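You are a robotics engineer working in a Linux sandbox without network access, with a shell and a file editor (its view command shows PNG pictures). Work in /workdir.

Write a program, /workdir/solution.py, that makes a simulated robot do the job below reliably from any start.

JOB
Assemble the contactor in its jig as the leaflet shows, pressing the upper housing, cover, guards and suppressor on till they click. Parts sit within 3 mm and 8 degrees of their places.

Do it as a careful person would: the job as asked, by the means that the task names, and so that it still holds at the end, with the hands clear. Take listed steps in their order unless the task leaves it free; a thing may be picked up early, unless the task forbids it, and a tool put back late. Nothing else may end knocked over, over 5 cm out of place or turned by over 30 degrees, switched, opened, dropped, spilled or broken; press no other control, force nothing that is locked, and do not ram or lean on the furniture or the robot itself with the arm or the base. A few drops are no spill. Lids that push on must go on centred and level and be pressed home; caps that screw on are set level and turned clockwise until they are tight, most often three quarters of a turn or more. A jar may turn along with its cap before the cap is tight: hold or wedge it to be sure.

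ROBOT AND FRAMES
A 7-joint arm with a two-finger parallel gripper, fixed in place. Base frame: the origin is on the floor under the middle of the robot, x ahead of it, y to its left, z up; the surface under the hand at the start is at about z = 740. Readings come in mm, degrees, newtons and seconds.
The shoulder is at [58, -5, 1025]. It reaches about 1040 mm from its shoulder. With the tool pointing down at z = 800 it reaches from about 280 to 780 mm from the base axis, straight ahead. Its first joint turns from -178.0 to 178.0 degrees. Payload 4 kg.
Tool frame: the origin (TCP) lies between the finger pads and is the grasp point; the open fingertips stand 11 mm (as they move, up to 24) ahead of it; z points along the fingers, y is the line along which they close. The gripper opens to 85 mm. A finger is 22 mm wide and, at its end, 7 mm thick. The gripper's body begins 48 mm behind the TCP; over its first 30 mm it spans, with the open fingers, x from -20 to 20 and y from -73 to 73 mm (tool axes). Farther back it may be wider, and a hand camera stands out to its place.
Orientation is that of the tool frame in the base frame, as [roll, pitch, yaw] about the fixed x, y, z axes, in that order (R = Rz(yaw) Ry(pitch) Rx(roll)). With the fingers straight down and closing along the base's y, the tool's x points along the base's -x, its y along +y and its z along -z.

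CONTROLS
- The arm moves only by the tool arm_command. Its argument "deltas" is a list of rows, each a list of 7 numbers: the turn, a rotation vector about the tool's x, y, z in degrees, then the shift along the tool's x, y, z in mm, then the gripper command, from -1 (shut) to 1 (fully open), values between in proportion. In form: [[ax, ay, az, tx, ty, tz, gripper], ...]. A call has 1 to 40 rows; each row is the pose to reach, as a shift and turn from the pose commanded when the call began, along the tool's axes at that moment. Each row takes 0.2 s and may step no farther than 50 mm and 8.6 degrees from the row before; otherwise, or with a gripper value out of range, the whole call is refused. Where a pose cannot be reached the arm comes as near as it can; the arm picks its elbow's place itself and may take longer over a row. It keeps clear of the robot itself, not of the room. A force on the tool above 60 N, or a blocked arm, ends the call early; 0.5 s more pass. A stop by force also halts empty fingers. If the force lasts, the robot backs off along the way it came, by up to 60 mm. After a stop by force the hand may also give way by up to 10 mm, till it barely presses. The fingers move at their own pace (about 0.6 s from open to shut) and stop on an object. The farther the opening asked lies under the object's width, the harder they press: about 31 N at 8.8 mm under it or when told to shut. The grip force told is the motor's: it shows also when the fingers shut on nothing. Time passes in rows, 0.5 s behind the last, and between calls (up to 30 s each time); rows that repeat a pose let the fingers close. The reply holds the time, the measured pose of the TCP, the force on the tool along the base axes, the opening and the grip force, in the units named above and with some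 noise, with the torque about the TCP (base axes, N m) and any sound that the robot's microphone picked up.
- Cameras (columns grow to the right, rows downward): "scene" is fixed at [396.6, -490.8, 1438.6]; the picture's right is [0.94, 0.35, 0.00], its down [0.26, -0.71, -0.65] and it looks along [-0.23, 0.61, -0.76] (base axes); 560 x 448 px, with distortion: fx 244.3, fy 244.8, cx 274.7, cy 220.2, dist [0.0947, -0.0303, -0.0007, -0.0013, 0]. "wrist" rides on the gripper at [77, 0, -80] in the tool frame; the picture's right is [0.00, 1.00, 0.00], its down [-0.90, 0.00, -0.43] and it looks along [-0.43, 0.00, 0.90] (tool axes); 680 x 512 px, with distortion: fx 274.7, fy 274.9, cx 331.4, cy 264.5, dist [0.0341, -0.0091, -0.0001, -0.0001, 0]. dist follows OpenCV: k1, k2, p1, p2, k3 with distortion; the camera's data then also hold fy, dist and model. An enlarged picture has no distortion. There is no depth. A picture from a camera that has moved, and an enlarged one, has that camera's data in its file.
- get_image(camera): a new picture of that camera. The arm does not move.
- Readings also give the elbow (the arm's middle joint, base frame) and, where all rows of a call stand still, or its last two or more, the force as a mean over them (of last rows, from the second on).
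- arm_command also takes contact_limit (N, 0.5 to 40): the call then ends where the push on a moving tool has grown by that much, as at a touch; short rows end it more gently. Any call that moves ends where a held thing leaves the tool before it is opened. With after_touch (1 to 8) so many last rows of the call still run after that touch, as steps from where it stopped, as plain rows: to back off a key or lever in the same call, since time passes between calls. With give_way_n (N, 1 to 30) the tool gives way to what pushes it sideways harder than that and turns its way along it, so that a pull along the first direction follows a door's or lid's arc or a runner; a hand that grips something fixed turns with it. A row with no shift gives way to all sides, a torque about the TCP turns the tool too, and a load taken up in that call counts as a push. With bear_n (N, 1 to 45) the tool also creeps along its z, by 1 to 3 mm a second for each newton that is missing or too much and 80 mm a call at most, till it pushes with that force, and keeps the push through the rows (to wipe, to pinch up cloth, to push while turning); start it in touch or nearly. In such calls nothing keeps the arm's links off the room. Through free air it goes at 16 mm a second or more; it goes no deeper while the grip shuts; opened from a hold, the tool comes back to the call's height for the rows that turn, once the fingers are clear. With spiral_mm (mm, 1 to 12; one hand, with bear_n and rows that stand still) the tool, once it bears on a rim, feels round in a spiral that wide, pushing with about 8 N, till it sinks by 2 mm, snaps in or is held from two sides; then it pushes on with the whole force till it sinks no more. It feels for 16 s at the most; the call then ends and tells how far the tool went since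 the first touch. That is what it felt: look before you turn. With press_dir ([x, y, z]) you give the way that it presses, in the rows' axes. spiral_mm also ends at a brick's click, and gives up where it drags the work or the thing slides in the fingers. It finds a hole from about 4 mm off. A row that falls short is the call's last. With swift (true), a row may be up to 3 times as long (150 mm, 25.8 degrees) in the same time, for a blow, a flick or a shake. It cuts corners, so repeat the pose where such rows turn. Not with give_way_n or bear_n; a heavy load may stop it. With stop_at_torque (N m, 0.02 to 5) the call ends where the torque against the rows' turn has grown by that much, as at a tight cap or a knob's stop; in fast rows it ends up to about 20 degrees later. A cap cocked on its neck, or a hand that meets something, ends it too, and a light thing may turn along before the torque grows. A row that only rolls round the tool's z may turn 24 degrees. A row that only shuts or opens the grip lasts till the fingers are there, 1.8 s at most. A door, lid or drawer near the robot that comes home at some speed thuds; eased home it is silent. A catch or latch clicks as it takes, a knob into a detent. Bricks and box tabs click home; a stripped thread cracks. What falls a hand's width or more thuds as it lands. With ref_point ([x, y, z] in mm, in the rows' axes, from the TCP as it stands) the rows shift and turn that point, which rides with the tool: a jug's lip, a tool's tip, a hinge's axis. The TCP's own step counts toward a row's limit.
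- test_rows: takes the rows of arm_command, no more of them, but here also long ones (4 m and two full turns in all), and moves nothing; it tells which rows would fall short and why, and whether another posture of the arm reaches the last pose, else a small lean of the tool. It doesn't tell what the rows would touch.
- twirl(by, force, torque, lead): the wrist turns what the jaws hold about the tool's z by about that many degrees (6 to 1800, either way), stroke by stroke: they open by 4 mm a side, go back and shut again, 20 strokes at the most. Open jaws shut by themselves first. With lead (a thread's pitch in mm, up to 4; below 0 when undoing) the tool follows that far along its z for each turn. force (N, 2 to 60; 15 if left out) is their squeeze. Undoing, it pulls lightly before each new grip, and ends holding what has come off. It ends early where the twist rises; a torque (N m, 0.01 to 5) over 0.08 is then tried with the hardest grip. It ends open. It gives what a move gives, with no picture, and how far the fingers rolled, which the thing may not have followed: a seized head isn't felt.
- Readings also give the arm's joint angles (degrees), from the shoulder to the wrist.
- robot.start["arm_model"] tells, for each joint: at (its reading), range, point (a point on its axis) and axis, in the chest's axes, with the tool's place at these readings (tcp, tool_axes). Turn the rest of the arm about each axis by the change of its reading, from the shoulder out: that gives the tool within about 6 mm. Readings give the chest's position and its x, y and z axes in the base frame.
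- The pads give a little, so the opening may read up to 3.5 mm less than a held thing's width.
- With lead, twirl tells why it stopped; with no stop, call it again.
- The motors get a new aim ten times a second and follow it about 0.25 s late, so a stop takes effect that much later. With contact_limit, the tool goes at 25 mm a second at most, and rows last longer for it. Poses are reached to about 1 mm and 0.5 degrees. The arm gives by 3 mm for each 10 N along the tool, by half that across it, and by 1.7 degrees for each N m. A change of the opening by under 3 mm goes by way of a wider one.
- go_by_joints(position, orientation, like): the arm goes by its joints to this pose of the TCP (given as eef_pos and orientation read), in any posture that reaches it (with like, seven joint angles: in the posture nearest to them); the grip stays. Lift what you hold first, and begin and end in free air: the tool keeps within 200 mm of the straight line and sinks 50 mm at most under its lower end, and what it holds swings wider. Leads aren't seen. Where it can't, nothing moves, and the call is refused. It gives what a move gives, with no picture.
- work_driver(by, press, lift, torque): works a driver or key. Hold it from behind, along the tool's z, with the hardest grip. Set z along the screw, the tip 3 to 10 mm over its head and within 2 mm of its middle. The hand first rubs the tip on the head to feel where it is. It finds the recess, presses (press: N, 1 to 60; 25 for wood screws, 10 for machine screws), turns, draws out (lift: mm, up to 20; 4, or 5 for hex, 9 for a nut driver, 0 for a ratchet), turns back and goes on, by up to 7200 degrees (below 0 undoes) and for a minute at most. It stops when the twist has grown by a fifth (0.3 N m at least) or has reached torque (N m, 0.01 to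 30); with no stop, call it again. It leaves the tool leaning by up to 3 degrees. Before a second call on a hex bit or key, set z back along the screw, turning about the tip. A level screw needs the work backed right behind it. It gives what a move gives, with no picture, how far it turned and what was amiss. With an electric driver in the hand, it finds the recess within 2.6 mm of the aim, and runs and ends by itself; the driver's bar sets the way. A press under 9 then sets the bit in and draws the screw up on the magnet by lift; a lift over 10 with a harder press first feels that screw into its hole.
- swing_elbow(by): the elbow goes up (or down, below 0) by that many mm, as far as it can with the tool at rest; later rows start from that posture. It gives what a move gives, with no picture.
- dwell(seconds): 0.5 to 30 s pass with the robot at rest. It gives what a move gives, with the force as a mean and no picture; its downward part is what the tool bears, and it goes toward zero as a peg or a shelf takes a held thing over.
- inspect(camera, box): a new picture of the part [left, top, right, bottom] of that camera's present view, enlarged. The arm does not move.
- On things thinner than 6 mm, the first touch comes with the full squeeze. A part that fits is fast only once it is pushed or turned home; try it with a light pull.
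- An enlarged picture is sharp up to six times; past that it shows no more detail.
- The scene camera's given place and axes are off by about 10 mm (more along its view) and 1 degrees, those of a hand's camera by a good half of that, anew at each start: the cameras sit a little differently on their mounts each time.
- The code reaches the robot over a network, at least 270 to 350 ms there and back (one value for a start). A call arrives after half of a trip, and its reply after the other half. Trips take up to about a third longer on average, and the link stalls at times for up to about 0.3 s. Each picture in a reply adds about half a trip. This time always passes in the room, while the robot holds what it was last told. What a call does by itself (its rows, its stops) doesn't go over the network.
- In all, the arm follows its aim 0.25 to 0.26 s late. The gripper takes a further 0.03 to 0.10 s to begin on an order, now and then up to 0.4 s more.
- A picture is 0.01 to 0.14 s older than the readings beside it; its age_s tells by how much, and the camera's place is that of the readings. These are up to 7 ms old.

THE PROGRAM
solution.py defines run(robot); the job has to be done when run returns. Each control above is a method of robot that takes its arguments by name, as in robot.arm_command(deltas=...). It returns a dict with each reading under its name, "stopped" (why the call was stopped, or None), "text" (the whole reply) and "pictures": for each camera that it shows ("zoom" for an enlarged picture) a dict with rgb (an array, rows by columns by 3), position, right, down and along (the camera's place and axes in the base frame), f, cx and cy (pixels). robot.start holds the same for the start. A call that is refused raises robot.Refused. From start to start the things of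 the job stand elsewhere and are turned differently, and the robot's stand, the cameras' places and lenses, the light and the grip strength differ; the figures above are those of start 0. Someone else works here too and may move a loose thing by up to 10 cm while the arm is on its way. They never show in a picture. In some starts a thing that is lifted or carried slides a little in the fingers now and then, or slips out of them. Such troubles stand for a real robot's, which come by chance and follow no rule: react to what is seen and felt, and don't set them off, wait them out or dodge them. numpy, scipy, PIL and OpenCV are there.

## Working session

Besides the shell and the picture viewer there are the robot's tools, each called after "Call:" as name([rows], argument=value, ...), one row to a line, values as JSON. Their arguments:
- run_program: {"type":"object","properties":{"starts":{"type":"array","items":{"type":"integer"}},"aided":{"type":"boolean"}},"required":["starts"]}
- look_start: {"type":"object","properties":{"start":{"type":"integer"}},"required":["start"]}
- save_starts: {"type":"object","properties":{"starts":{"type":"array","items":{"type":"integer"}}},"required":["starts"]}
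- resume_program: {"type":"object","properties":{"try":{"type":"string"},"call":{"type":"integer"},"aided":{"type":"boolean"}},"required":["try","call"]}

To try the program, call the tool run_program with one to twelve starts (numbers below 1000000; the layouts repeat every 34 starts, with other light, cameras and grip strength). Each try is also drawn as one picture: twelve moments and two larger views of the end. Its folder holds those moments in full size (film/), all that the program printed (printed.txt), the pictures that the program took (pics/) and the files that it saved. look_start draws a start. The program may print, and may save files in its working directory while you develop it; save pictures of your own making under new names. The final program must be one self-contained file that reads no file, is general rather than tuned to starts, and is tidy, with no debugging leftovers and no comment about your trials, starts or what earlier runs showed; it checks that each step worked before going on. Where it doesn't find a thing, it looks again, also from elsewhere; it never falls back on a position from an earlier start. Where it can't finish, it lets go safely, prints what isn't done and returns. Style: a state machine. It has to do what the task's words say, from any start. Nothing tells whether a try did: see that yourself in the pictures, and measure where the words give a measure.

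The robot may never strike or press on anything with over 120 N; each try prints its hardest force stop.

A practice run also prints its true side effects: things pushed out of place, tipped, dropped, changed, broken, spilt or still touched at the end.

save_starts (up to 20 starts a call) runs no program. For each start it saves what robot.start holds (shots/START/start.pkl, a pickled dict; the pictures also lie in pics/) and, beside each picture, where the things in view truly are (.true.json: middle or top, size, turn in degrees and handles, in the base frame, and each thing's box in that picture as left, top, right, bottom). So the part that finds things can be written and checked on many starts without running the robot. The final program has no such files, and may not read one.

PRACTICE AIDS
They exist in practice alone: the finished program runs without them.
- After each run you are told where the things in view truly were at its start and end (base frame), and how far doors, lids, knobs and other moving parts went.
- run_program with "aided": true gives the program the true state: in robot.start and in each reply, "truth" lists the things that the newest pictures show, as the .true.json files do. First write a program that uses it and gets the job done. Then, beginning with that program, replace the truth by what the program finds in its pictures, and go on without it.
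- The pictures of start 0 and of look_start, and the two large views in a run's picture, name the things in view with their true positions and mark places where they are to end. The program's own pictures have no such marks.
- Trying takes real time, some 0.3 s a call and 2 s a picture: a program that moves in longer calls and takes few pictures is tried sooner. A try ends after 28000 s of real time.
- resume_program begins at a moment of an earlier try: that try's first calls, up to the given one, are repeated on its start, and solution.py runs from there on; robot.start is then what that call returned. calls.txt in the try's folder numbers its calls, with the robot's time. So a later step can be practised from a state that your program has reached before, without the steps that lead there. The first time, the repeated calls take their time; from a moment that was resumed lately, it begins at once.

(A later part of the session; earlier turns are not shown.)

```bash
cd /workdir; cat src/5_plan.py
```

```text
# ---------------------------------------------------------------- the hand's room and reach

DOWN = pose(rx=180)
SHOULDER, WRIST_TO_TCP = np.array([58.0, 0.0, 1025.0]), 309.5
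UPPER_ARM, FOREARM = 420.8, 314.4
WIDEST = 85.0


def tool_pose(place, yaw, pitch=0):
    """The tool pointing down with its camera toward yaw; pitch swings the fingers to the camera's side."""
    return pose(place, rz=yaw) @ DOWN @ pose(ry=pitch)


def wrist_of(T):
    return T[..., :3, 3] - WRIST_TO_TCP * T[..., :3, 2] - SHOULDER


def yaw_of(T):
    return math.degrees(math.atan2(T[1, 0] + T[0, 1], T[0, 0] - T[1, 1]))


def twist_of(T):
    """The yaw of a tool pose, counted from the arm's own direction."""
    return wrap(yaw_of(T) - heading(wrist_of(T)))


def swing_of(T):
    """The lean of a tool pose, as a level rotation vector."""
    axis = np.array([T[1, 2], -T[0, 2], 0])
    return unit(axis) * math.atan2(norm(axis), -T[2, 2])


def reachable(T, spare=0.0):
    wrist = wrist_of(T)
    span = norm(wrist)
    if not 265 + spare < span < 722 - spare or math.hypot(*wrist[:2]) < 250 + spare:
        return False
    drop = math.acos((span ** 2 + FOREARM ** 2 - UPPER_ARM ** 2) / (2 * span * FOREARM)) - math.asin(wrist[2] / span)
    forearm = np.r_[unit(wrist[:2]) * math.cos(drop), -math.sin(drop)]
    return forearm @ T[:3, 2] > math.cos(math.radians(105)) and abs(twist_of(T)) < 166 - spare / 3


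def between(A, B, pitch=40.0, sweep=7.5):
    """Poses on the straight way from A to B, turning the way round that the wrist allows."""
    swing_a, swing_b = swing_of(A), swing_of(B)
    yaw_a, yaw_b = twist_of(A) + heading(wrist_of(A)), twist_of(B) + heading(wrist_of(B))
    turn = abs(yaw_b - yaw_a) + math.degrees(norm(swing_b - swing_a))
    count = max(1, math.ceil(norm(B[:3, 3] - A[:3, 3]) / pitch), math.ceil(turn / sweep))
    poses = []
    for t in np.arange(1, count + 1) / count:
        T = tool_pose(A[:3, 3] + t * (B[:3, 3] - A[:3, 3]), yaw_a + t * (yaw_b - yaw_a))
        poses.append(twisted(T, np.r_[0, 0, 0, swing_a + t * (swing_b - swing_a)], T[:3, 3]))
    return poses


def hand_boxes(shut, opened):
    """The room that one half (y > 0) of the hand sweeps between two openings, as low and high corners."""
    tip, out = fingertip(shut), opened / 2
    return np.array([[(-11, shut / 2, tip - 38), (11, out + 7, tip)],
                     [(-8, shut / 2, tip - 50), (8, out + 13, tip - 7.5)],
                     [(-17, 0, -50), (17, out + 36, fingertip(opened) - 30)],
                     [(-24, 0, -80), (24, max(out + 36, 50), -44)],
                     [(-52, 0, -WRIST_TO_TCP), (52, 62, -74)],
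                     [(20, 0, -110), (99, 26, -66)],
                     [(-74, 0, -200), (114, 30, -84)]], float)


def box_corners(boxes):
    """The outer corners of both halves of the hand."""
    return np.stack([boxes[:, [0, 0, 1, 1] * 2, 0], boxes[:, [1] * 8, 1] * ([1] * 4 + [-1] * 4),
                     boxes[:, [0, 1] * 4, 2]], -1).reshape(-1, 3)


class Obstacles:
    """The skins of things on the table, for telling how near the hand comes to them."""

    def __init__(self, bodies, level):
        self.level = level
        bodies = [(shape, T @ pose((0, -2, 0), rx=2) if shape is LEAFLET else T) for shape, T in bodies]    # to be safe
        self.skins = [apply(T, shape.skin).astype(np.float32) for shape, T in bodies]
        self.middles = np.array([apply(T, shape.middle) for shape, T in bodies])
        self.radii = np.array([shape.radius for shape, _ in bodies])

    @staticmethod
    def _gaps(points, boxes):
        points = np.array([points[:, 0], np.abs(points[:, 1]), points[:, 2]])
        outside = np.maximum(np.maximum(boxes[:, 0, :, None] - points, points - boxes[:, 1, :, None]), 0)
        return np.sqrt(np.square(outside).sum(1).min(0))

    def clearance(self, T, boxes, enough=4.0, every=1):
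        """The least distance from the boxes of the hand to the table or a thing; no more than enough."""
        least = min(enough, apply(T, box_corners(boxes))[:, 2].min() - self.level)
        back, boxes = inv(T).astype(np.float32), boxes.astype(np.float32)
        gaps = self._gaps(apply(back, self.middles), boxes) - self.radii
        for i in np.argsort(gaps):
            if least <= 0 or gaps[i] > least:
                break
            points = self.skins[i][::every] @ back[:3, :3].T + back[:3, 3]
            points = points[points[:, 2] < boxes[:, 1, 2].max() + least]
            if len(points):
                least = min(least, float(self._gaps(points, boxes).min()))
        return least


def route(start, goal, obstacles, boxes, floor, pace):
    """Poses from start to goal, pace apart: above the floor, and rising only where something is in the way."""
    def in_reach(T):
        wrist = wrist_of(T)
        radius = math.hypot(*wrist[:2])
        allowed = np.clip(radius, 255, math.sqrt(max(722 ** 2 - wrist[2] ** 2, 0)))
        return shifted(T, np.r_[unit(wrist[:2]) * (allowed - radius), 0])

    def at(T, z):
        return in_reach(shifted(T, (z - T[2, 3]) * UP))

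    def free_height(T):
        z = max(min(start[2, 3], goal[2, 3]), T[2, 3] + floor - apply(T, box_corners(boxes))[:, 2].min())
        while z < floor + 300 and obstacles.clearance(at(T, z), boxes, 9, 3) < 9:
            z += 8
        return z

    stops = [start, *between(start, goal, pace, 7)]
    near = norm(goal[:2, 3] - start[:2, 3]) < 25 and norm(turn_between(start, goal)) < 15
    if not near or any(obstacles.clearance(T, boxes, 4, 3) < 4 for T in stops):
        needs = [start[2, 3], *map(free_height, stops), goal[2, 3]]
        needs = [max(needs[i:i + 3]) for i in range(len(stops))]
        heights = [max(z - 0.8 * pace * abs(i - k) for k, z in enumerate(needs)) for i in range(len(stops))]
        stops = [start, *map(at, stops, heights), goal]
    return [T for a, b in zip(stops, stops[1:]) if not np.allclose(a, b, atol=0.01)
            for T in between(a, b, 1.3 * pace)] or [goal]


# ---------------------------------------------------------------- grasps and plans

@dataclass(eq=False)
class Grasp:
    tool: np.ndarray        # the tool's pose in the part's frame
    width: float


def pinches(kind, axis, angle, most):
    """The best ways to pinch a part along one of its axes, coming from one direction round that axis.

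    They are given as the tool's poses in the part's frame, the widths and the costs.
    """
    u, v = (k for k in range(3) if k != axis)
    stride = 2 if kind.shape.radius > 40 else 1
    filled = np.moveaxis(kind.filled, axis, 2)[::stride, ::stride]
    iu, iv = np.nonzero(filled.any(2))
    high = np.where(filled[iu, iv], kind.axes[axis] + 0.5, -99).max(1)
    low = np.where(filled[iu, iv], kind.axes[axis] - 0.5, 99).min(1)
    ahead, closing, cells = np.zeros(3), np.eye(3)[axis], np.zeros((len(iu), 3))
    ahead[[u, v]] = math.sin(math.radians(angle)), -math.cos(math.radians(angle))
    cells[:, u], cells[:, v] = kind.axes[u][iu * stride], kind.axes[v][iv * stride]
    side = np.cross(closing, ahead)
    depth, offset = cells @ ahead, (cells - kind.centre) @ side
    moments = np.c_[np.ones(len(depth)), depth, offset, depth ** 2, offset ** 2]
    found = []
    for middle in np.arange(-12, 13) * 1.25 * stride:
        near, beside, under = (np.abs(offset - middle) < half for half in (20, 12.5, 10.5))
        if not under.any():
            continue
        tips = np.arange(depth[beside].min() + 2.5, min(depth[beside].max() + 3, depth[near].min() + 30), stride)
        swept = beside & (depth < tips[:, None] + 2 * stride - 0.1)
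        outer, inner = np.where(swept, high, -99).max(1), np.where(swept, low, 99).min(1)
        sums = (under & (depth < tips[:, None]) & (high > outer[:, None] - 1.1) & (low < inner[:, None] + 1.1)) @ moments
        area, mean = sums[:, 0] * stride ** 2, sums[:, 1:] / np.maximum(sums[:, :1], 1)
        tall, broad = np.sqrt(12 * np.abs(mean[:, 2:] - mean[:, :2] ** 2) + 1).T
        cost = (12 / np.minimum(tall, 12) + 12 / np.minimum(broad, 14) + 30 / np.clip(area, 1, 120)
                + 0.1 * np.abs(mean[:, 1]) + 0.05 * np.abs(mean[:, 1] - middle) + 0.01 * (tips - tips[:1])
                + 0.15 * np.maximum(0, tips - mean[:, 0] - 8))
        rows = np.c_[cost, np.full(len(tips), middle), tips, inner, outer]
        found.append(rows[(area >= 14) & (outer - inner > 4) & (outer - inner < 70)])
    rows = np.concatenate(found)
    cost, middle, tip, a, b = rows[np.argsort(rows[:, 0])[:most]].T
    tools = np.tile(np.eye(4), (len(cost), 1, 1))
    tools[:, :3, :3] = np.c_[side, closing, ahead]
    tools[:, :3, 3] = np.c_[kind.centre @ side + middle, (a + b) / 2, tip - fingertip(b - a - 1)] @ [side, closing, ahead]
    return np.r_[tools, tools * [-1, -1, 1, 1]], np.tile(b - a, 2), np.tile(cost, 2)


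class Grasps:
    """The grasps of a kind of part: those from above, or those from all round."""

    def __init__(self, kind, all_round):
        ways = (itertools.product(range(3), [*range(5, 360, 10), 0, 90, 180, 270], [None]) if all_round
                else itertools.product(range(2), (-20, -10, 0, 10, 20), [220]))
        found = [pinches(kind, *way) for way in ways]
        if kind.shape.see_through and not all_round:
            found += [(pose(rz=a) @ tools, *rest) for a in (30, 60) for tools, *rest in found]
        self.tools, self.widths, self.costs = (np.concatenate(column) for column in zip(*found))
        self.grasp = functools.cache(lambda i: Grasp(self.tools[i], self.widths[i]))

    def leans(self, T):
        return np.degrees(np.arccos(np.clip(-self.tools[:, :3, 2] @ T[2, :3], -1, 1)))

    def above_table(self, T, level):
        """Which grasps keep the hand off the table, and not too slanted, with the part in the pose T."""
        good = self.leans(T) < 56
        for width in np.unique(self.widths[good]):
            some = np.flatnonzero(good & (self.widths == width))
            up = T[2] @ self.tools[some]
            good[some] = (up[:, :3] @ box_corners(hand_boxes(width, width + 12)).T).min(1) + up[:, 3] > level + 1.9
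        return good


grasps_of = functools.cache(Grasps)


@dataclass
class Plan:
    """How to move a part from where it lies to a goal: its seat, or a place on the table."""
    grasp: Grasp
    opening: float          # of the fingers as they come down
    goal: np.ndarray
    final: bool
    cost: float
    gap: float = 0.0        # how far above the seat the fingers have to let go


RELEASE = 6.0               # by how much the fingers open to let a part go in its seat
STANDOFF = 45.0             # from how far the hand comes straight at a part


def backed(T, by):
    return T @ pose((0, 0, -by))


def gripped(T, planned):
    """A part's pose T in the tool's frame, once the pads have centred and squared it as planned."""
    off = T @ inv(planned)
    return pose((off[0, 3], 0, off[2, 3]), ry=turn_between(planned, T)[1]) @ planned


class Planner:
    """Finds the cheapest way to get a loose part nearer to the seat that is next."""

    def __init__(self, bench, misses=()):
        self.bench, self.step, self.kind = bench, bench.step, bench.step.kind
        self.misses = misses        # the tool's poses in grasps that have failed
        self.assembly = Obstacles(bench.fixed(), bench.level)
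        self.seats = [bench.seat() @ twin for twin in self.kind.twins]
        self._seating = functools.cache(self._seating)
        self.obstacles = None

    def plan(self, thing, like=None, only_direct=False):
        """The best plan for a part, or None; an earlier plan for it is kept if it still serves."""
        self.obstacles = Obstacles(self.bench.bodies(but=thing), self.bench.level)
        if like:
            taking = self._taking(like.grasp, thing.pose)
            if taking and taking[1] >= like.opening:
                return like
        return self._direct(thing.pose) or (None if only_direct else self._detour(thing))

    def amended(self, plan, held):
        """The plan for a part that has slid in the hand; None if it cannot go into its seat like that."""
        grasp = Grasp(inv(held), plan.grasp.width)
        seating = self._seating(grasp, 0.3)
        return seating and Plan(grasp, plan.opening, seating[1], True, plan.cost, seating[2])

    def setting_aside(self, plan, thing, held):
        """The plan that stands the part in the hand back on the table."""
        self.obstacles = Obstacles(self.bench.bodies(), self.bench.level)
        grasp, goals = Grasp(inv(held), plan.grasp.width), self._goals(self.kind.rests[0], 0, self.bench.clearings(thing))
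        goal = self._putting(grasp, goals, 0)
        goal = min(goals, key=lambda T: abs(twist_of(T @ grasp.tool))) if goal is None else goal
        return Plan(grasp, plan.opening, goal, False, plan.cost)

    def dragging(self, thing):
        """How to draw a hemmed-in part into the open: the pose of the shut fingers on top of it, and their shift."""
        skin, walls = apply(thing.pose, self.kind.shape.skin), np.concatenate(self.obstacles.skins)
        crest, bottom = skin[skin[:, 2] > skin[:, 2].max() - 1].mean(0), skin[:, 2].min()
        walls = KDTree(walls[walls[:, 2] > bottom + 3])
        moves = [move for rest in self._stages for move in self._moves(thing.pose, bottom, rest)]
        grasps = [move[1] for move in moves[::1 + len(moves) // 60]]

        def promise(shift):
            room = [walls.query(skin[::3] + share * shift)[0].min() for share in np.linspace(0, 1, 8)]
            if min(room[1:]) < min(room[0], 2):
                return 0
            return 1 + sum(bool(self._taking(grasp, shifted(thing.pose, shift))) for grasp in grasps) + room[-1] / 10

        lengths = (15,) if self.bench.on_assembly(thing) else (15, 45)
        shifts = [far * pose(rz=a)[:3, 0] for far in lengths for a in range(0, 360, 20)]
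        for shift in sorted(shifts, key=promise)[:-6:-1]:
            for slant, offset, turn in itertools.product((0, 20, 40), (0, 4, 8), (90, -90, 0, 180, 45, -45, 135, -135)):
                tip = crest + offset * unit(shift)
                tool = twisted(backed(tool_pose(tip, heading(shift) + turn), fingertip(0)),
                               np.r_[0, 0, 0, math.radians(slant) * np.cross(UP, unit(shift))], tip)
                if all(reachable(T, 5) and self.obstacles.clearance(T, hand_boxes(0, 0)) > 1
                       for T in (*between(tool, shifted(tool, shift), 12), tool, backed(tool, STANDOFF))):
                    return tool, shift
        return None

    def _taking(self, grasp, T, spare=0):
        """The cost and the opening for a grasp of the part in the pose T on the table; None if it is barred."""
        tool = T @ grasp.tool
        if all(reachable(P, spare) for P in (tool, backed(tool, STANDOFF), shifted(tool, STANDOFF * UP))):
            for extra, play in ((0, 14), (0.7, 9), (2, 6)):
                opening = min(grasp.width + play, WIDEST)
                room = self.obstacles.clearance(tool, hand_boxes(grasp.width, opening))
                if room > 1.3:
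                    missed = sum(norm(P[:3, 3] - tool[:3, 3]) < 12 and norm(turn_between(P, tool)) < 25 for P in self.misses)
                    return extra + 0.3 * max(0, 3 - room) + (twist_of(tool) / 170) ** 4 + 2 * missed, opening
        return None

    def _seating(self, grasp, least=0.9):
        """The cost, goal and gap for putting the part into its seat with a grasp; None if it is barred."""
        boxes, options = hand_boxes(grasp.width, grasp.width + RELEASE), []
        for goal in self.seats:
            tool = goal @ grasp.tool
            if tool[2, 2] < -0.9 and reachable(tool) and reachable(shifted(tool, 70 * UP)):
                for gap in (0, 1.5, 3) if self.step.entry > 5 and not self.step.click else (0,):
                    room = self.assembly.clearance(shifted(tool, gap * UP), boxes)
                    if room > least:
                        options.append(((twist_of(tool) / 150) ** 2 + 0.4 * gap + 1.2 * max(0, 2.5 - room), goal, gap))
                    if room > 2.5:
                        break
        return min(options, key=lambda option: option[0], default=None)

    def _direct(self, T):
        """The plan that takes the part from the pose T straight to its seat."""
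        grasps, best = grasps_of(self.kind, False), None
        costs = grasps.costs + 0.12 * grasps.leans(np.eye(4)) + 0.02 * grasps.leans(T)
        for i in sorted(np.flatnonzero(grasps.above_table(T, self.bench.level)), key=costs.item):
            if best and costs[i] >= best.cost - 0.15:
                break
            seating = reachable(T @ grasps.tools[i]) and self._seating(grasps.grasp(i))
            if seating and (best is None or costs[i] + seating[0] < best.cost):
                taking = self._taking(grasps.grasp(i), T)
                if taking and (best is None or costs[i] + seating[0] + taking[0] < best.cost):
                    best = Plan(grasps.grasp(i), taking[1], seating[1], True, costs[i] + seating[0] + taking[0], seating[2])
        return best

    def _stages(self):
        """The rests, sorted by the number of further turns that it takes to get the part upright from them."""
        grasps = grasps_of(self.kind, True)
        fits = [[grasps.above_table(rest @ twin, 0) for twin in self.kind.twins[:2]] for rest in self.kind.rests]
        order = [0]
        for done in order:
            order += [i for i in range(len(fits)) if i not in order and any((fits[i][0] & f).any() for f in fits[done])]
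        return order

    def _moves(self, T, level, rest):
        """The ways to get a part from the pose T into a rest, cheapest first: cost, grasp and new lie."""
        grasps, moves = grasps_of(self.kind, True), []
        for twin in self.kind.twins[:2 if rest else 1]:
            lie = self.kind.rests[rest] @ twin
            costs = grasps.costs + (grasps.leans(T) / 35) ** 2 + (grasps.leans(lie) / 35) ** 2
            some = sorted(np.flatnonzero(grasps.above_table(T, level) & grasps.above_table(lie, 0)), key=costs.item)
            moves += [(costs[i], grasps.grasp(i), lie) for i in some[:200] + some[200::1 + len(some) // 400]]
        return sorted(moves, key=lambda move: move[0])

    def _detour(self, thing):
        """The plan that sets the part down where, and so that, it is easier to take."""
        clearings = self.bench.clearings(thing)
        level = max(self.bench.level, apply(thing.pose, self.kind.shape.skin)[:, 2].min() - 4)
        for stage, rest in enumerate(self._stages):
            best, goals = None, {}
            for cost, grasp, lie in self._moves(thing.pose, level, rest):
                if best and cost >= best.cost - 0.5:
                    break
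                taking = self._taking(grasp, thing.pose)
                if taking and (best is None or cost + taking[0] < best.cost - 0.3):
                    if id(lie) not in goals:
                        goals[id(lie)] = self._goals(lie, stage, clearings)
                    goal = self._putting(grasp, goals[id(lie)], stage)
                    if goal is not None:
                        best = Plan(grasp, taking[1], goal, False, cost + taking[0])
            if best:
                return best
        return None

    def _goals(self, lie, stage, clearings):
        """The poses on the table from which a part that lies so can be turned further upright."""
        goals = [pose(place, rz=yaw) @ lie for place in clearings for yaw in range(0, 360, 30)]
        onward = [move[1] for rest in self._stages[:stage] for move in self._moves(lie, 0, rest)[:24]]
        return [T for T in goals if not stage or any(self._taking(grasp, T, 15) for grasp in onward)]

    def _putting(self, grasp, goals, stage):
        """The handiest of the goals for setting the part down with a grasp."""
        for goal in sorted(goals, key=lambda T: abs(twist_of(T @ grasp.tool))):
            tool = goal @ grasp.tool
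            if (reachable(tool, 15) and reachable(backed(tool, STANDOFF), 15)
                    and self.obstacles.clearance(tool, hand_boxes(grasp.width, grasp.width + 20), 1.3) >= 1.3
                    and (stage or self._direct(goal))):
                return goal
        return None
```

```bash
cd /workdir; cat src/7_job.py
```

```text
# ---------------------------------------------------------------- the state machine

State = enum.Enum('State', 'FIND_JIG CALIBRATE SURVEY CHOOSE MEASURE STUDY SEEK DRAG PICK PUT_DOWN AIM INSERT '
                           'WITHDRAW PRESS RELEASE CHECK RECOVER FINISH GIVE_UP DONE')


class Stopped(Exception):
    """The arm did not get where it was sent, or the part left the hand on the way."""


class Exhausted(Exception):
    """A step has been tried as often as makes sense."""


WIDE_BOX = (60, 60, 620, 380)
# Views of the jig for calibration: distance, yaw, pitch and the angle off the picture's middle.
CALIBRATION = ((230, 0, 0, 25), (230, -80, 0, 5), (230, -150, 0, 5), (330, -90, 20, 0), (230, 0, 25, 0),
               (230, 80, 0, 5), (230, 150, 0, 5))
IN_HAND = (3, 0.3, 3, 0.6, 10, 0.6)     # how far a held part may have slid, in the tool's axes
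UNMOVED = (0.6, 0.3, 0.05, 0.6, 3, 0.6)
HOVER_HEIGHT = 60           # of the fingertips above the table, where a part is measured before it is taken
MOST = {'look': 40, 'search': 12, 'plan': 14, 'pick': 12, 'insertion': 8, 'stop': 12}       # tries for one part


class Job:
    """Each state is a method that does its work and returns the state that follows."""

    def __init__(self, robot):
        self.arm = Arm(robot)
        self.eye = Eye(robot, self.arm)
        self.jig = self.bench = self.planner = self.thing = self.plan = None
        self.held = None        # the held part's pose in the tool's frame
        self.last_place = None  # where the part was last known to be
        self.spot = None        # the next place to study, and how far round it
        self.tries, self.misses = collections.Counter(), []
        self.surveys = 0
        self.reason = ''

    def run(self):
        state = State.FIND_JIG
        while state is not State.DONE:
            state = self.advance(state)

    def advance(self, state):
        try:
            return getattr(self, state.name.lower())()
        except (Stopped, self.arm.robot.Refused):
            return State.DONE if state in (State.FINISH, State.GIVE_UP) else State.RECOVER
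        except Exhausted as error:
            self.reason = str(error)
            return State.GIVE_UP

    def count(self, sort):
        """Count one more try of a sort for the present step, and tell how many there have been."""
        self.tries[sort] += 1
        if self.tries[sort] > MOST[sort]:
            raise Exhausted(f'no success after {MOST[sort]} tries ({sort})')
        return self.tries[sort]

    def travel(self, goal, opening=None):
        """Carry the hand, and what it holds, over everything to a pose."""
        arm, bench = self.arm, self.bench
        if self.held is None:
            arm.opening = arm.opening if opening is None else opening
            boxes = hand_boxes(min(arm.opening, arm.width), max(arm.opening, arm.width))
        else:
            corners = around(self.thing.kind.shape, self.held)
            corners[:, 1] = np.abs(corners[:, 1])
            boxes = np.r_[hand_boxes(arm.width, arm.width), [[corners.min(0) * (1, 0, 1), corners.max(0)]]]
        way = route(arm.tool, goal, Obstacles(bench.bodies(), bench.level), boxes,
                    *((bench.level + HOVER_HEIGHT - 2, 35) if self.held is None else (bench.floor(), 20)))
        if not arm.go(way) or (self.held is not None and not self.holds()):
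            raise Stopped

    def vantage(self, place, distance, yaw, pitch, aside):
        """The free pose within reach that is nearest to the given one for looking at a place."""
        obstacles = Obstacles(self.bench.bodies(), self.bench.level)
        azimuth = heading(place - SHOULDER)
        changes = itertools.product((1, 1.25, 1.6), (0, 0.5, 1), range(-40, 61, 5))
        for farther, turn, slant in sorted(changes, key=lambda c: 80 * c[0] + 20 * c[1] + abs(c[2])):
            T = self.eye.vantage(place, farther * distance, yaw + turn * wrap(azimuth - yaw), pitch + slant, aside)
            if reachable(T, 15) and obstacles.clearance(T, hand_boxes(0, WIDEST), 15) >= 15:
                return T
        raise Stopped

    def overlook(self, place, distance):
        """A picture of the table round a place, from as nearly above it as the arm reaches."""
        self.travel(self.vantage(place, distance, heading(self.bench.jig[:, 1]), 9.5, 16), WIDEST)
        return self.eye.picture((161, 57, 501, 313))

    def find_jig(self):
        self.count('search')
        for yaw in (0, 25, -25, 50, -50):
            T = pose(rz=yaw) @ tool_pose((560, 0, 1080), 0, 20)
            self.arm.go_by_joints(T)
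            self.arm.grip(WIDEST)
            self.jig = find_jig(self.eye.picture(WIDE_BOX))
            if self.jig is not None:
                self.bench = Bench(self.jig)
                return State.CALIBRATE
        raise Exhausted('the jig was not found')

    def calibrate(self):
        arm, eye, shots = self.arm, self.eye, []
        azimuth, jig = heading(self.jig[:3, 3] - SHOULDER), self.jig
        for distance, yaw, pitch, aside in CALIBRATION:
            self.travel(eye.vantage(jig[:3, 3] + 10 * UP, distance, azimuth + yaw, pitch, aside))
            view = eye.look(around(JIG, jig, 12))
            shots.append((arm.tool, view))
        found = calibrate(shots, eye.mount, jig)
        found = found and calibrate(shots, *found[:2])
        if not found or found[2] > 0.8:
            return State.FIND_JIG
        eye.mount, self.bench = found[0], Bench(found[1])
        self.tries.clear()
        self.travel(tool_pose(np.r_[apply(found[1], (0, -70, 0))[:2], 1080], azimuth, 20))
        self.bench.find_leaflet(eye.picture(WIDE_BOX))
        return State.SURVEY

    def survey(self):
        """Look over the whole work area; each time from other places."""
        bench, shift = self.bench, (self.surveys % 3) * np.array([-45, -35, 0])
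        places = [apply(bench.jig, shift + (x * way, y, 0)) for y, way in ((160, 1), (-35, -1), (-230, 1))
                  for x in (-250, 0, 250)]
        views = [self.overlook(place, 330) for place in places]
        self.surveys += 1
        bench.measure_leaflet(views[:3])
        bench.sighted = []
        bench.read(views)
        self.last_place = bench.jig[:3, 3]
        return State.CHOOSE

    def choose(self):
        """Decide which part to take next, or where to look for one that is missing."""
        bench = self.bench
        if len(bench.seated) == len(STEPS):
            return State.FINISH
        kind, self.planner = bench.step.kind, Planner(bench, self.misses)
        things = bench.loose(kind)
        if len(things) < bench.needed(kind):
            return self.search()
        things = [thing for thing in things if bench.on_assembly(thing)] or things
        upright = [thing for thing in things if thing.upright and things[-1].score > LIKELY]
        plans = [(self.planner.plan(thing, only_direct=True), thing) for thing in upright]
        self.plan, self.thing = min((pair for pair in plans if pair[0]), key=lambda pair: pair[0].cost,
                                    default=(None, things[-1]))
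        if self.thing.score > LIKELY:
            self.last_place = self.thing.middle
        # Seen from one side only, the turns of a spring are easily mixed up.
        return State.MEASURE if self.plan and not kind.shape.see_through else self.look_again()

    def look_again(self):
        self.spot = self.thing.middle, 0.4 * self.thing.kind.shape.radius + 10
        return State.STUDY

    def search(self):
        """Widen the search for a missing part: round its last place, on things there, on the assembly, everywhere."""
        bench, stage = self.bench, (self.count('search') - 1) % 4
        place = np.r_[self.last_place[:2], bench.level + 18] if stage == 1 else np.r_[bench.jig[:2, 3], bench.top() + 4]
        self.thing, self.spot = None, (place, 50)
        return (State.SEEK, State.STUDY, State.STUDY, State.SURVEY)[stage]

    def seek(self):
        """Look round the place where a part was last known to be."""
        view = self.overlook(np.r_[self.last_place[:2], self.bench.level], 380)
        self.bench.doubt(view)
        self.bench.read([view])
        return State.CHOOSE

    def hover(self):
        """Where the hand waits before it comes straight at the part."""
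        tool = self.thing.pose @ self.plan.grasp.tool
        tip = apply(tool, (0, 0, fingertip(self.plan.opening)))[2]
        top = around(*self.thing.body)[:, 2].max()
        return backed(tool, min(max(self.bench.level + HOVER_HEIGHT - tip, top + 22 - tip) / -tool[2, 2], 70))

    def measure(self):
        """From just above the part, see that it still lies as it did, and exactly where."""
        bench, thing = self.bench, self.thing
        self.count('look')
        self.travel(self.hover(), self.plan.opening)
        view = self.eye.look(around(*thing.body, 10))
        bench.forget(thing)
        turned = [twisted(thing.pose, np.radians([0, 0, 0, 0, 0, a]), thing.middle) for a in (-8, 0, 8)]
        self.thing = match([view], thing.kind, turned, 7, bench.known())
        bench.add([self.thing])
        if self.thing.score < FAINT:
            return self.search()
        self.plan = self.thing.score > CLEAR and self.planner.plan(self.thing, self.plan, only_direct=True)
        return State.PICK if self.plan else self.look_again()

    def study(self):
        """Look at a place from three sides, and work out what lies there and how."""
        bench, (place, within), kind, views = self.bench, self.spot, self.bench.step.kind, []
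        self.count('look')
        room = place + (kind.shape.radius + within) * np.r_[np.eye(3), -np.eye(3)] * (1, 1, 0.5)
        for turn, aside in ((0, 25), (-80, 5), (80, 5)):
            self.travel(self.vantage(place, 200, heading(place - SHOULDER) + turn, 0, aside), WIDEST)
            views.append(self.eye.look(room))
        bench.forget(self.thing)
        found = (self.arm.clicked or not bench.step.click) and bench.see_seated(views, bench.seat())
        if found:
            return self.next_step(found)
        found = bench.identify(views, place, within)
        if found.score < LIKELY:
            return State.CHOOSE
        found.score = max(found.score, CLEAR + 0.01)
        bench.sighted = [thing for thing in bench.sighted if not thing.overlaps(found)]
        bench.add([found])
        if found.kind is not kind:
            return State.CHOOSE
        self.count('plan')
        self.thing, self.plan = found, self.planner.plan(found)
        return State.PICK if self.plan else State.DRAG

    def drag(self):
        """Draw a part that the fingers cannot get round into the open, with their tips on top of it."""
        arm, dragging = self.arm, self.planner.dragging(self.thing)
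        if dragging:
            tool, shift = dragging
            self.travel(backed(tool, STANDOFF), 0)
            if arm.glide(backed(tool, 14), 4) and not arm.glide(backed(tool, -3), 2):
                arm.bear(4)
                arm.glide(shifted(arm.tool, shift), 6)
            arm.glide(backed(arm.tool, 25))
        return self.look_again()

    def pick(self):
        arm, thing, grasp = self.arm, self.thing, self.plan.grasp
        self.count('pick')
        tool, hover = thing.pose @ grasp.tool, self.hover()
        above = min(around(thing.kind.shape, inv(grasp.tool))[:, 2].min() - fingertip(self.plan.opening) - 3, -5)
        self.travel(hover, self.plan.opening)
        if arm.glide(backed(tool, -above), 4) and arm.settle(backed(tool, -above), 0.7) and arm.glide(tool, 4):
            before = arm.tool
            arm.grip(0)
            if -4 < arm.width - grasp.width < 1.5:
                self.held = gripped(inv(before) @ thing.pose, inv(grasp.tool))
                self.bench.forget(thing)
                self.tries['search'] = 0
                if not arm.glide(shifted(arm.tool, 20 * UP)):
                    raise Stopped
                return State.AIM if self.plan.final else State.PUT_DOWN
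            arm.grip(self.plan.opening)
        self.misses.append(tool)
        arm.glide(hover)
        return self.look_again()

    def holds(self):
        return abs(self.arm.width - self.plan.grasp.width) < 5

    def see_held(self, view):
        """Measure how the part lies in the hand; tell whether it shows there, and whether it has slid."""
        kind, tool = self.thing.kind, self.arm.tool
        expected = tool @ self.held
        T = fit([view], kind.shape, expected, UNMOVED, tool[:3, :3], reach=2)
        unmoved = Thing(kind, T, grade([view], kind.shape, T))
        moved = polish([view], kind, expected, IN_HAND, [], grade, tool[:3, :3])
        found = moved if moved.score > unmoved.score + 0.05 else unmoved
        self.held = inv(tool) @ found.pose
        return found.score > LIKELY, found is moved

    def set_aside(self):
        self.plan = self.planner.setting_aside(self.plan, self.thing, self.held)
        return State.PUT_DOWN

    def put_down(self):
        """Lower the part on to the table until it touches, and let go."""
        arm, goal, shape = self.arm, self.plan.goal, self.thing.kind.shape
        self.travel(shifted(goal @ inv(self.held), 20 * UP))
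        self.see_held(self.eye.look(around(shape, arm.tool @ self.held, 6)))
        if arm.glide(shifted(goal @ inv(self.held), 8 * UP), 2):
            arm.glide(shifted(goal @ inv(self.held), -4 * UP), 2)
        arm.relax()
        self.thing.pose, self.held = arm.tool @ self.held, None
        arm.grip(min(self.plan.grasp.width + 20, WIDEST))
        arm.glide(backed(arm.tool, 35))
        self.bench.add([self.thing])
        self.last_place = self.thing.middle
        return self.look_again()

    def seat(self):
        """Where the part in hand goes, turned as planned."""
        return self.bench.seat() @ inv(self.planner.seats[0]) @ self.plan.goal

    def over_seat(self, height):
        """The tool's pose with the held part so high above its seat."""
        return shifted(self.seat() @ inv(self.held), height * UP)

    def height(self):
        """How far the held part is above its seat."""
        return (self.arm.tool @ self.held)[2, 3] - self.bench.seat()[2, 3]

    def aim(self):
        """Hold the part over the assembly and measure both in one picture."""
        arm, bench, shape = self.arm, self.bench, self.thing.kind.shape
        self.travel(self.over_seat(bench.top() + 10 - bench.seat()[2, 3]))
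        view = self.eye.look(np.r_[around(shape, arm.tool @ self.held, 4), around(shape, bench.seat(), 6)])
        seen, has_slid = self.see_held(view)
        bench.measure_host(view, [(shape, arm.tool @ self.held)])
        plan = self.planner.amended(self.plan, self.held) if has_slid else self.plan
        if not plan or (not seen and self.tries['pick'] < 3):
            return self.set_aside()
        self.plan = plan
        return State.INSERT

    def home(self):
        return self.height() < self.plan.gap + 1.6

    def insert(self):
        """Lower the part into its seat, and feel for the seat if it stops on a rim."""
        arm, step = self.arm, self.bench.step
        self.count('insertion')
        arm.clicked = False
        arm.settle(self.over_seat(self.height()), 0.8)
        if arm.glide(self.over_seat(step.entry + 2.5), 4):
            arm.settle(self.over_seat(step.entry + 2))
            arm.glide(shifted(arm.tool, ((self.plan.gap or -1.5) - self.height()) * UP), 5)
        if not self.home() and not self.plan.gap:
            arm.bear(10, 8)
        if not self.home() and not (step.click and self.height() < 3.5):
            arm.bear(8, 2, spiral_mm=2.5)
        if step.click and self.height() < 3.5:
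            return State.PRESS
        return State.RELEASE if self.home() else State.WITHDRAW

    def withdraw(self):
        """Lift a part that did not go in, and aim again; every other time, take it afresh."""
        arm = self.arm
        arm.relax()
        if not arm.glide(shifted(arm.tool, (self.bench.top() + 8 - (arm.tool @ self.held)[2, 3]) * UP)):
            raise Stopped
        return State.AIM if self.tries['insertion'] % 2 else self.set_aside()

    def press(self):
        """Press harder and harder until the part clicks; if none is heard, try it with a light pull."""
        arm = self.arm
        for force in (10, 20, 32, 45):
            if not arm.clicked:
                arm.bear(force)
        if not arm.clicked:
            arm.relax()
            pressed = arm.tool
            if arm.glide(shifted(pressed, 6 * UP), 3):
                return State.WITHDRAW
            arm.glide(pressed, 8)
        return State.RELEASE

    def release(self):
        """Let go, and draw the fingers out without taking anything along."""
        arm = self.arm
        arm.relax()
        self.thing.pose, self.held, start = arm.tool @ self.held, None, arm.tool
        tip = apply(arm.tool, (0, 0, fingertip(arm.width)))[2]
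        clear = (max(self.bench.top(), around(*self.thing.body)[:, 2].max()) + 12 - tip) * UP
        for play, limit in ((RELEASE, 2.5), (RELEASE - 2.5, 2.5), (RELEASE + 4, 2.5), (RELEASE, 15)):
            arm.grip(self.plan.grasp.width + play)
            arm.rest()
            arm.relax()
            if arm.glide(shifted(arm.tool, clear), limit):
                return State.CHECK
            arm.glide(start, 10)
        raise Stopped

    def check(self):
        """See that the part sits in its seat, if need be from several sides."""
        arm, bench, kind = self.arm, self.bench, self.thing.kind
        seat, yaw = self.seat(), yaw_of(arm.tool)
        arm.opening = WIDEST
        arm.go(between(arm.tool, shifted(arm.tool, 25 * UP)))
        for turn in (0, 90, -90):
            if turn:
                self.travel(self.vantage(apply(seat, kind.shape.middle), 170, yaw + turn, 0, 0))
            found = bench.see_seated([self.eye.look(around(kind.shape, seat, 6))], seat)
            if found:
                return self.next_step(found)
        self.last_place = self.thing.middle
        return self.look_again()

    def next_step(self, seated):
        self.bench.seated.append(seated)
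        self.tries.clear()
        self.arm.clicked = False
        return State.CHOOSE

    def recover(self):
        """After a stop on the way: see whether the part is still held, get clear and start afresh."""
        arm = self.arm
        self.count('stop')
        arm.rest(1)
        if self.held is not None and not self.holds():
            self.last_place, self.held = apply(arm.tool, (0, 0, 20)), None
            return self.search()
        high = shifted(arm.tool, max(0, TABLE + 240 - arm.tool[2, 3]) * UP)
        arm.go(list(itertools.takewhile(reachable, between(arm.tool, high, 20))))
        arm.go_by_joints(pose(rz=heading(arm.tool[:, 3])) @ tool_pose((520, 0, TABLE + 290), 0))
        if self.held is not None:
            return State.AIM if self.plan.final else State.PUT_DOWN
        return State.CHOOSE if self.surveys else State.FIND_JIG

    def park(self):
        self.travel(tool_pose(np.r_[apply(self.bench.jig, (0, -120, 0))[:2], 1020], 0))

    def finish(self):
        print('The contactor is assembled.')
        self.park()
        return State.DONE

    def give_up(self):
        """Tell what is not done, set down what the hand holds and get out of the way."""
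        left = collections.Counter(step.kind.name for step in STEPS[len(self.bench.seated) if self.bench else 0:])
        print(f'Stopped: {self.reason}. Not put in:', ', '.join(f'{n} x {name}' for name, n in left.items()))
        if self.held is not None:
            self.set_aside()
            self.put_down()
        if self.bench:
            self.park()
        return State.DONE


def run(robot):
    Job(robot).run()
```

```bash
cd /workdir; cat dev/build.py dev/drop.py dev/s.sh dev/show.sh dev/t40.py dev/sv.py; cat dev/lib.py; ls runs | tail -20
```

```text
import glob,sys,argparse,pickle,base64
ap=argparse.ArgumentParser(); ap.add_argument('--final',action='store_true'); ap.add_argument('--stop',type=int,default=99); ap.add_argument('--resume'); ap.add_argument('--step',type=int); ap.add_argument('--extra'); ap.add_argument('--limit',type=int,default=2400); ap.add_argument('--tries',type=int,default=2)
ap.add_argument('--call',type=int); a=ap.parse_args()
src=''.join(open(f).read() for f in sorted(glob.glob('/workdir/src/[1-9]_*.py')))
if not a.final:
    res=None; call=0
    if a.resume:
        ck=pickle.load(open(f'/workdir/runs/{a.resume}/ck.pkl','rb')); call=a.call or min(n for n,c in ck.items() if c['step']==a.step)
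        res=base64.b64encode(pickle.dumps(ck[call])).decode(); print('resume at call',call)
    src+=f'\nLIMIT={a.limit}\nTRIES={a.tries}\nSTOP={a.stop}\nRESUME={res!r}\nCALL0={call}\n'+open('/workdir/dev/wrap.py').read()
    if a.extra: src+=open(a.extra).read()
open('/workdir/solution.py','w').write(src); compile(src,'s','exec'); print(len(src.split('\n')),'lines')

# practice only: let parts fall on purpose, to try the recovery
_RNG = None; _DROPPED = set()
@_hook(Job, 'aim')
def _(orig, s):
    global _RNG
    if _RNG is None: _RNG = np.random.default_rng(int(abs(s.bench.jig[1, 3]) * 1000))
    n = len(s.bench.seated)
    if n not in _DROPPED:
        _DROPPED.add(n)
        if _RNG.random() < DROP_P or n in DROP_AT:
            f, h, tilt = _RNG.uniform(*DROP_F), _RNG.uniform(10, 50), _RNG.uniform(0, 35)
            if n in DROP_AT: f = _RNG.uniform(0.95, 1.0)
            goal = s.over_seat(s.bench.top() + 10 - s.bench.seat()[2, 3]); T = s.arm.tool.copy()
            T[:2, 3] += f * (goal[:2, 3] - T[:2, 3]); T[2, 3] += h + 10
            near = norm(T[:2, 3] - s.bench.jig[:2, 3]) < 60 + s.thing.kind.shape.radius
            if near: T[2, 3] = goal[2, 3] + 10; tilt /= 3
            a = _RNG.uniform(0, 6.28); U = twisted(T, np.radians([0, 0, 0, tilt * math.cos(a), tilt * math.sin(a), 0]), T[:3, 3])
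            U = U if reachable(U, 15) else T
            if reachable(U, 5):
                s.travel(U); log('DROP(%.0fmm from jig,%.0f high)' % (norm(T[:2, 3] - s.bench.jig[:2, 3]), (U @ s.held)[2, 3] - 740))
                s.arm.grip(85); s.arm.rest(1); s.arm.glide(shifted(s.arm.tool, 40 * UP)); s.arm.grip(0)
                raise Stopped
    return orig(s)
#!/bin/bash
python /workdir/dev/summ.py "$@" | sed 's/\[[^]]*S\.[0-9]*\]//g; s/ h-\?0\.[0-9]//g; s/mm from jig,[0-9]* high//g; s/ in row [0-9]*: the held thing left[^)]*/left/g; s/RECOVER/R/g; s/PUT_DOWN/PD/g; s/ r0\/0//g; s/ in row 2: it sank[^)]*/sank/g; s/H\.[0-9][0-9] //g'
#!/bin/bash
# show.sh run from to  : compact log between patterns
sed -n "/$2/,/$3/p" /workdir/runs/$1/log.txt | grep -v inspect | sed "s/  */ /g; s/\[ /[/g; s/{'contact_limit': \([0-9.]*\)}/c\1/; s/{'bear_n': \([0-9.]*\)}/b\1/; s/-0\. /0 /g; s/\. / /g; s/\.\]/]/g; s/ *\]/]/g; s/stopped in row \([0-9]*\): the force on the tool changed.*/TOUCH/" | cut -c1-${4:-190}
from lib import *
from t10 import desc
for run,n in (('024_start8',644),('024_start11',897),('023_start3',787),('024_start12',596)):
    b,vs,place,within,t=study_case(run,n)
    V=runviews(run); b.fixtures[-1]=(LEAFLET,b.jig@pose((0,185,0))); b.find_leaflet([v for v in V.values() if v.info['state']=='CALIBRATE'][7]); b.measure_leaflet([v for v in V.values() if v.info['state']=='SURVEY'][:3]); del V
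    b.sighted=[x for x in b.sighted if not x.overlaps(t)]; b.add([t]); P=Planner(b); print(run,b.possible(t),b.on_assembly(t))
    for k in range(3):
        t0=time.time(); p=P.plan(t); print('  ',p and (desc(p.grasp),p.final,t.kind.rest_of(p.goal)[0],'lean %.0f'%(lean((t.pose@p.grasp.tool)[:3,2])),'cost %.1f'%p.cost),'%.1fs'%(time.time()-t0))
        if p: break
        t0=time.time(); d=P.dragging(t); print('   drag',d and (apply(inv(b.jig),d[0][:3,3]),d[0][:3,2],b.jig[:3,:3].T@d[1]),'%.1fs'%(time.time()-t0))
        if not d: break
        t.pose=shifted(t.pose,d[1])
# sv.py run:n ... : the three study pictures with the found pose
from lib import *
ims=[]
for a in sys.argv[1:]:
    run,n=a.split(':'); b,vs,place,within,t=study_case(run,int(n))
    for v in vs:
        im=draw(v,[t.body],b.fixed()); ims.append(im)
cv2.imwrite('/tmp/m.png',mont(ims,3,scale=0.72))
import sys,glob,pickle,os,time
sys.path.insert(0,'/workdir/dev')
_src=''.join(open(f).read() for f in sorted(glob.glob('/workdir/src/[1-9]_*.py')))
open('/workdir/dev/sol.py','w').write(_src)
from sol import *
from mont import mont
np.set_printoptions(precision=2,suppress=True,linewidth=200)
def lean(axis): return math.degrees(math.acos(min(1.0, abs(axis[2]))))
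MOUNT0=pose([77,0,-80.2],-25.48,0,90)
def toolT(v): return pose(v['eef_pos'],*v['orientation'])
def cast_of(rgb):
    c=np.percentile(rgb.reshape(-1,3),75,axis=0); return c/c[1]
def draw(view,items,blockers=(),im=None,gamma=0.7,crop=None,up=1):
    if im is None: im=np.ascontiguousarray((255*(view.rgb[...,::-1]/255.)**gamma).astype(np.uint8))
    if up!=1: im=cv2.resize(im,None,fx=up,fy=up,interpolation=cv2.INTER_CUBIC)
    for it in items:
        sh,T=it[:2]; col=it[2] if len(it)>2 else (0,0,255)
        p,a,c,w=visible_edges(view,sh,T,blockers)
        for (u,v),ww in zip((view.project(p)+.5)*up-.5,w):
            cv2.circle(im,(int(round(u*16)),int(round(v*16))),14,col if ww>.31 else (255,120,0),-1,cv2.LINE_AA,4)
    if crop is not None:
        sh,T=items[0][:2]; c=apply(T,sh.middle); u,v=view.project(c)*up; h=(sh.radius*1.05+crop)*view.scale(c)*up
        im=cv2.getRectSubPix(im,(int(2*h),int(2*h)),(float(u),float(v)))
    return im
def runviews(run):
    V=pickle.load(open(f'/workdir/runs/{run}/views.pkl','rb')); out={}
    F=sorted(glob.glob(f'/workdir/runs/{run}/pics/*_zoom.png'),key=lambda x:int(os.path.basename(x).split('_')[0]))
    if len(F)>len(V): F=F[-len(V):]
    for (n,v),f in zip(V.items(),F):
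        f=[f]
        w=View(dict(rgb=np.ascontiguousarray(cv2.imread(f[0])[...,::-1]),f=v['f'],cx=v['cx'],cy=v['cy']),v['camera'],v['cast'],fingers(v['tool'],v['width'])); w.info=v; w.n=n; out[n]=w
    return out
def study_case(run,n):
    c=pickle.load(open(f'/workdir/runs/{run}/study{n:04d}.pkl','rb')); V=runviews(run)
    b=Bench(c['jig']); b.fixtures[-1]=(LEAFLET,c['leaflet']); b.seated,b.sighted,f=([Thing(KINDS[n],T,sc) for n,T,sc in c[k]] for k in ('seated','sighted','found'))
    return b,[V[n] for n in c['ns']],c['place'],c['within'],f[0]
022_start2
022_start5
022_start7
023_start3
023_start4
023_start7
023_start9
024_start11
024_start12
024_start13
024_start3
024_start6
024_start8
025_start8
026_start14
026_start15
026_start16
026_start17
026_start18
026_start19
```

```bash
cd /workdir; ls runs/026_start17 | head -60; grep -n "DRAG" runs/026_start1[678]/printed.txt | head -60
```

```text
calls.txt
ck.pkl
film
film.png
log.txt
o0032_survey.jpg
o0035_survey.jpg
o0038_survey.jpg
o0041_survey.jpg
o0044_survey.jpg
o0047_survey.jpg
o0050_survey.jpg
o0053_survey.jpg
o0056_survey.jpg
o0059_measure.jpg
o0069_survey.jpg
o0072_measure.jpg
o0080_held.jpg
o0091_study.jpg
o0094_study.jpg
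o0098_study.jpg
o0106_held.jpg
o0117_measure.jpg
o0126_held.jpg
o0138_study.jpg
o0141_study.jpg
o0145_study.jpg
o0153_held.jpg
o0165_measure.jpg
o0179_survey.jpg
o0182_study.jpg
o0185_study.jpg
o0189_study.jpg
o0192_study.jpg
o0195_study.jpg
o0199_study.jpg
o0207_held.jpg
o0218_measure.jpg
o0227_held.jpg
o0241_measure.jpg
o0250_held.jpg
o0263_measure.jpg
o0277_survey.jpg
o0280_measure.jpg
o0288_held.jpg
o0304_measure.jpg
o0312_held.jpg
o0325_measure.jpg
o0333_held.jpg
o0347_measure.jpg
o0361_survey.jpg
o0364_study.jpg
o0367_study.jpg
o0371_study.jpg
o0380_held.jpg
o0387_study.jpg
o0390_study.jpg
o0394_study.jpg
o0403_held.jpg
o0410_study.jpg
```

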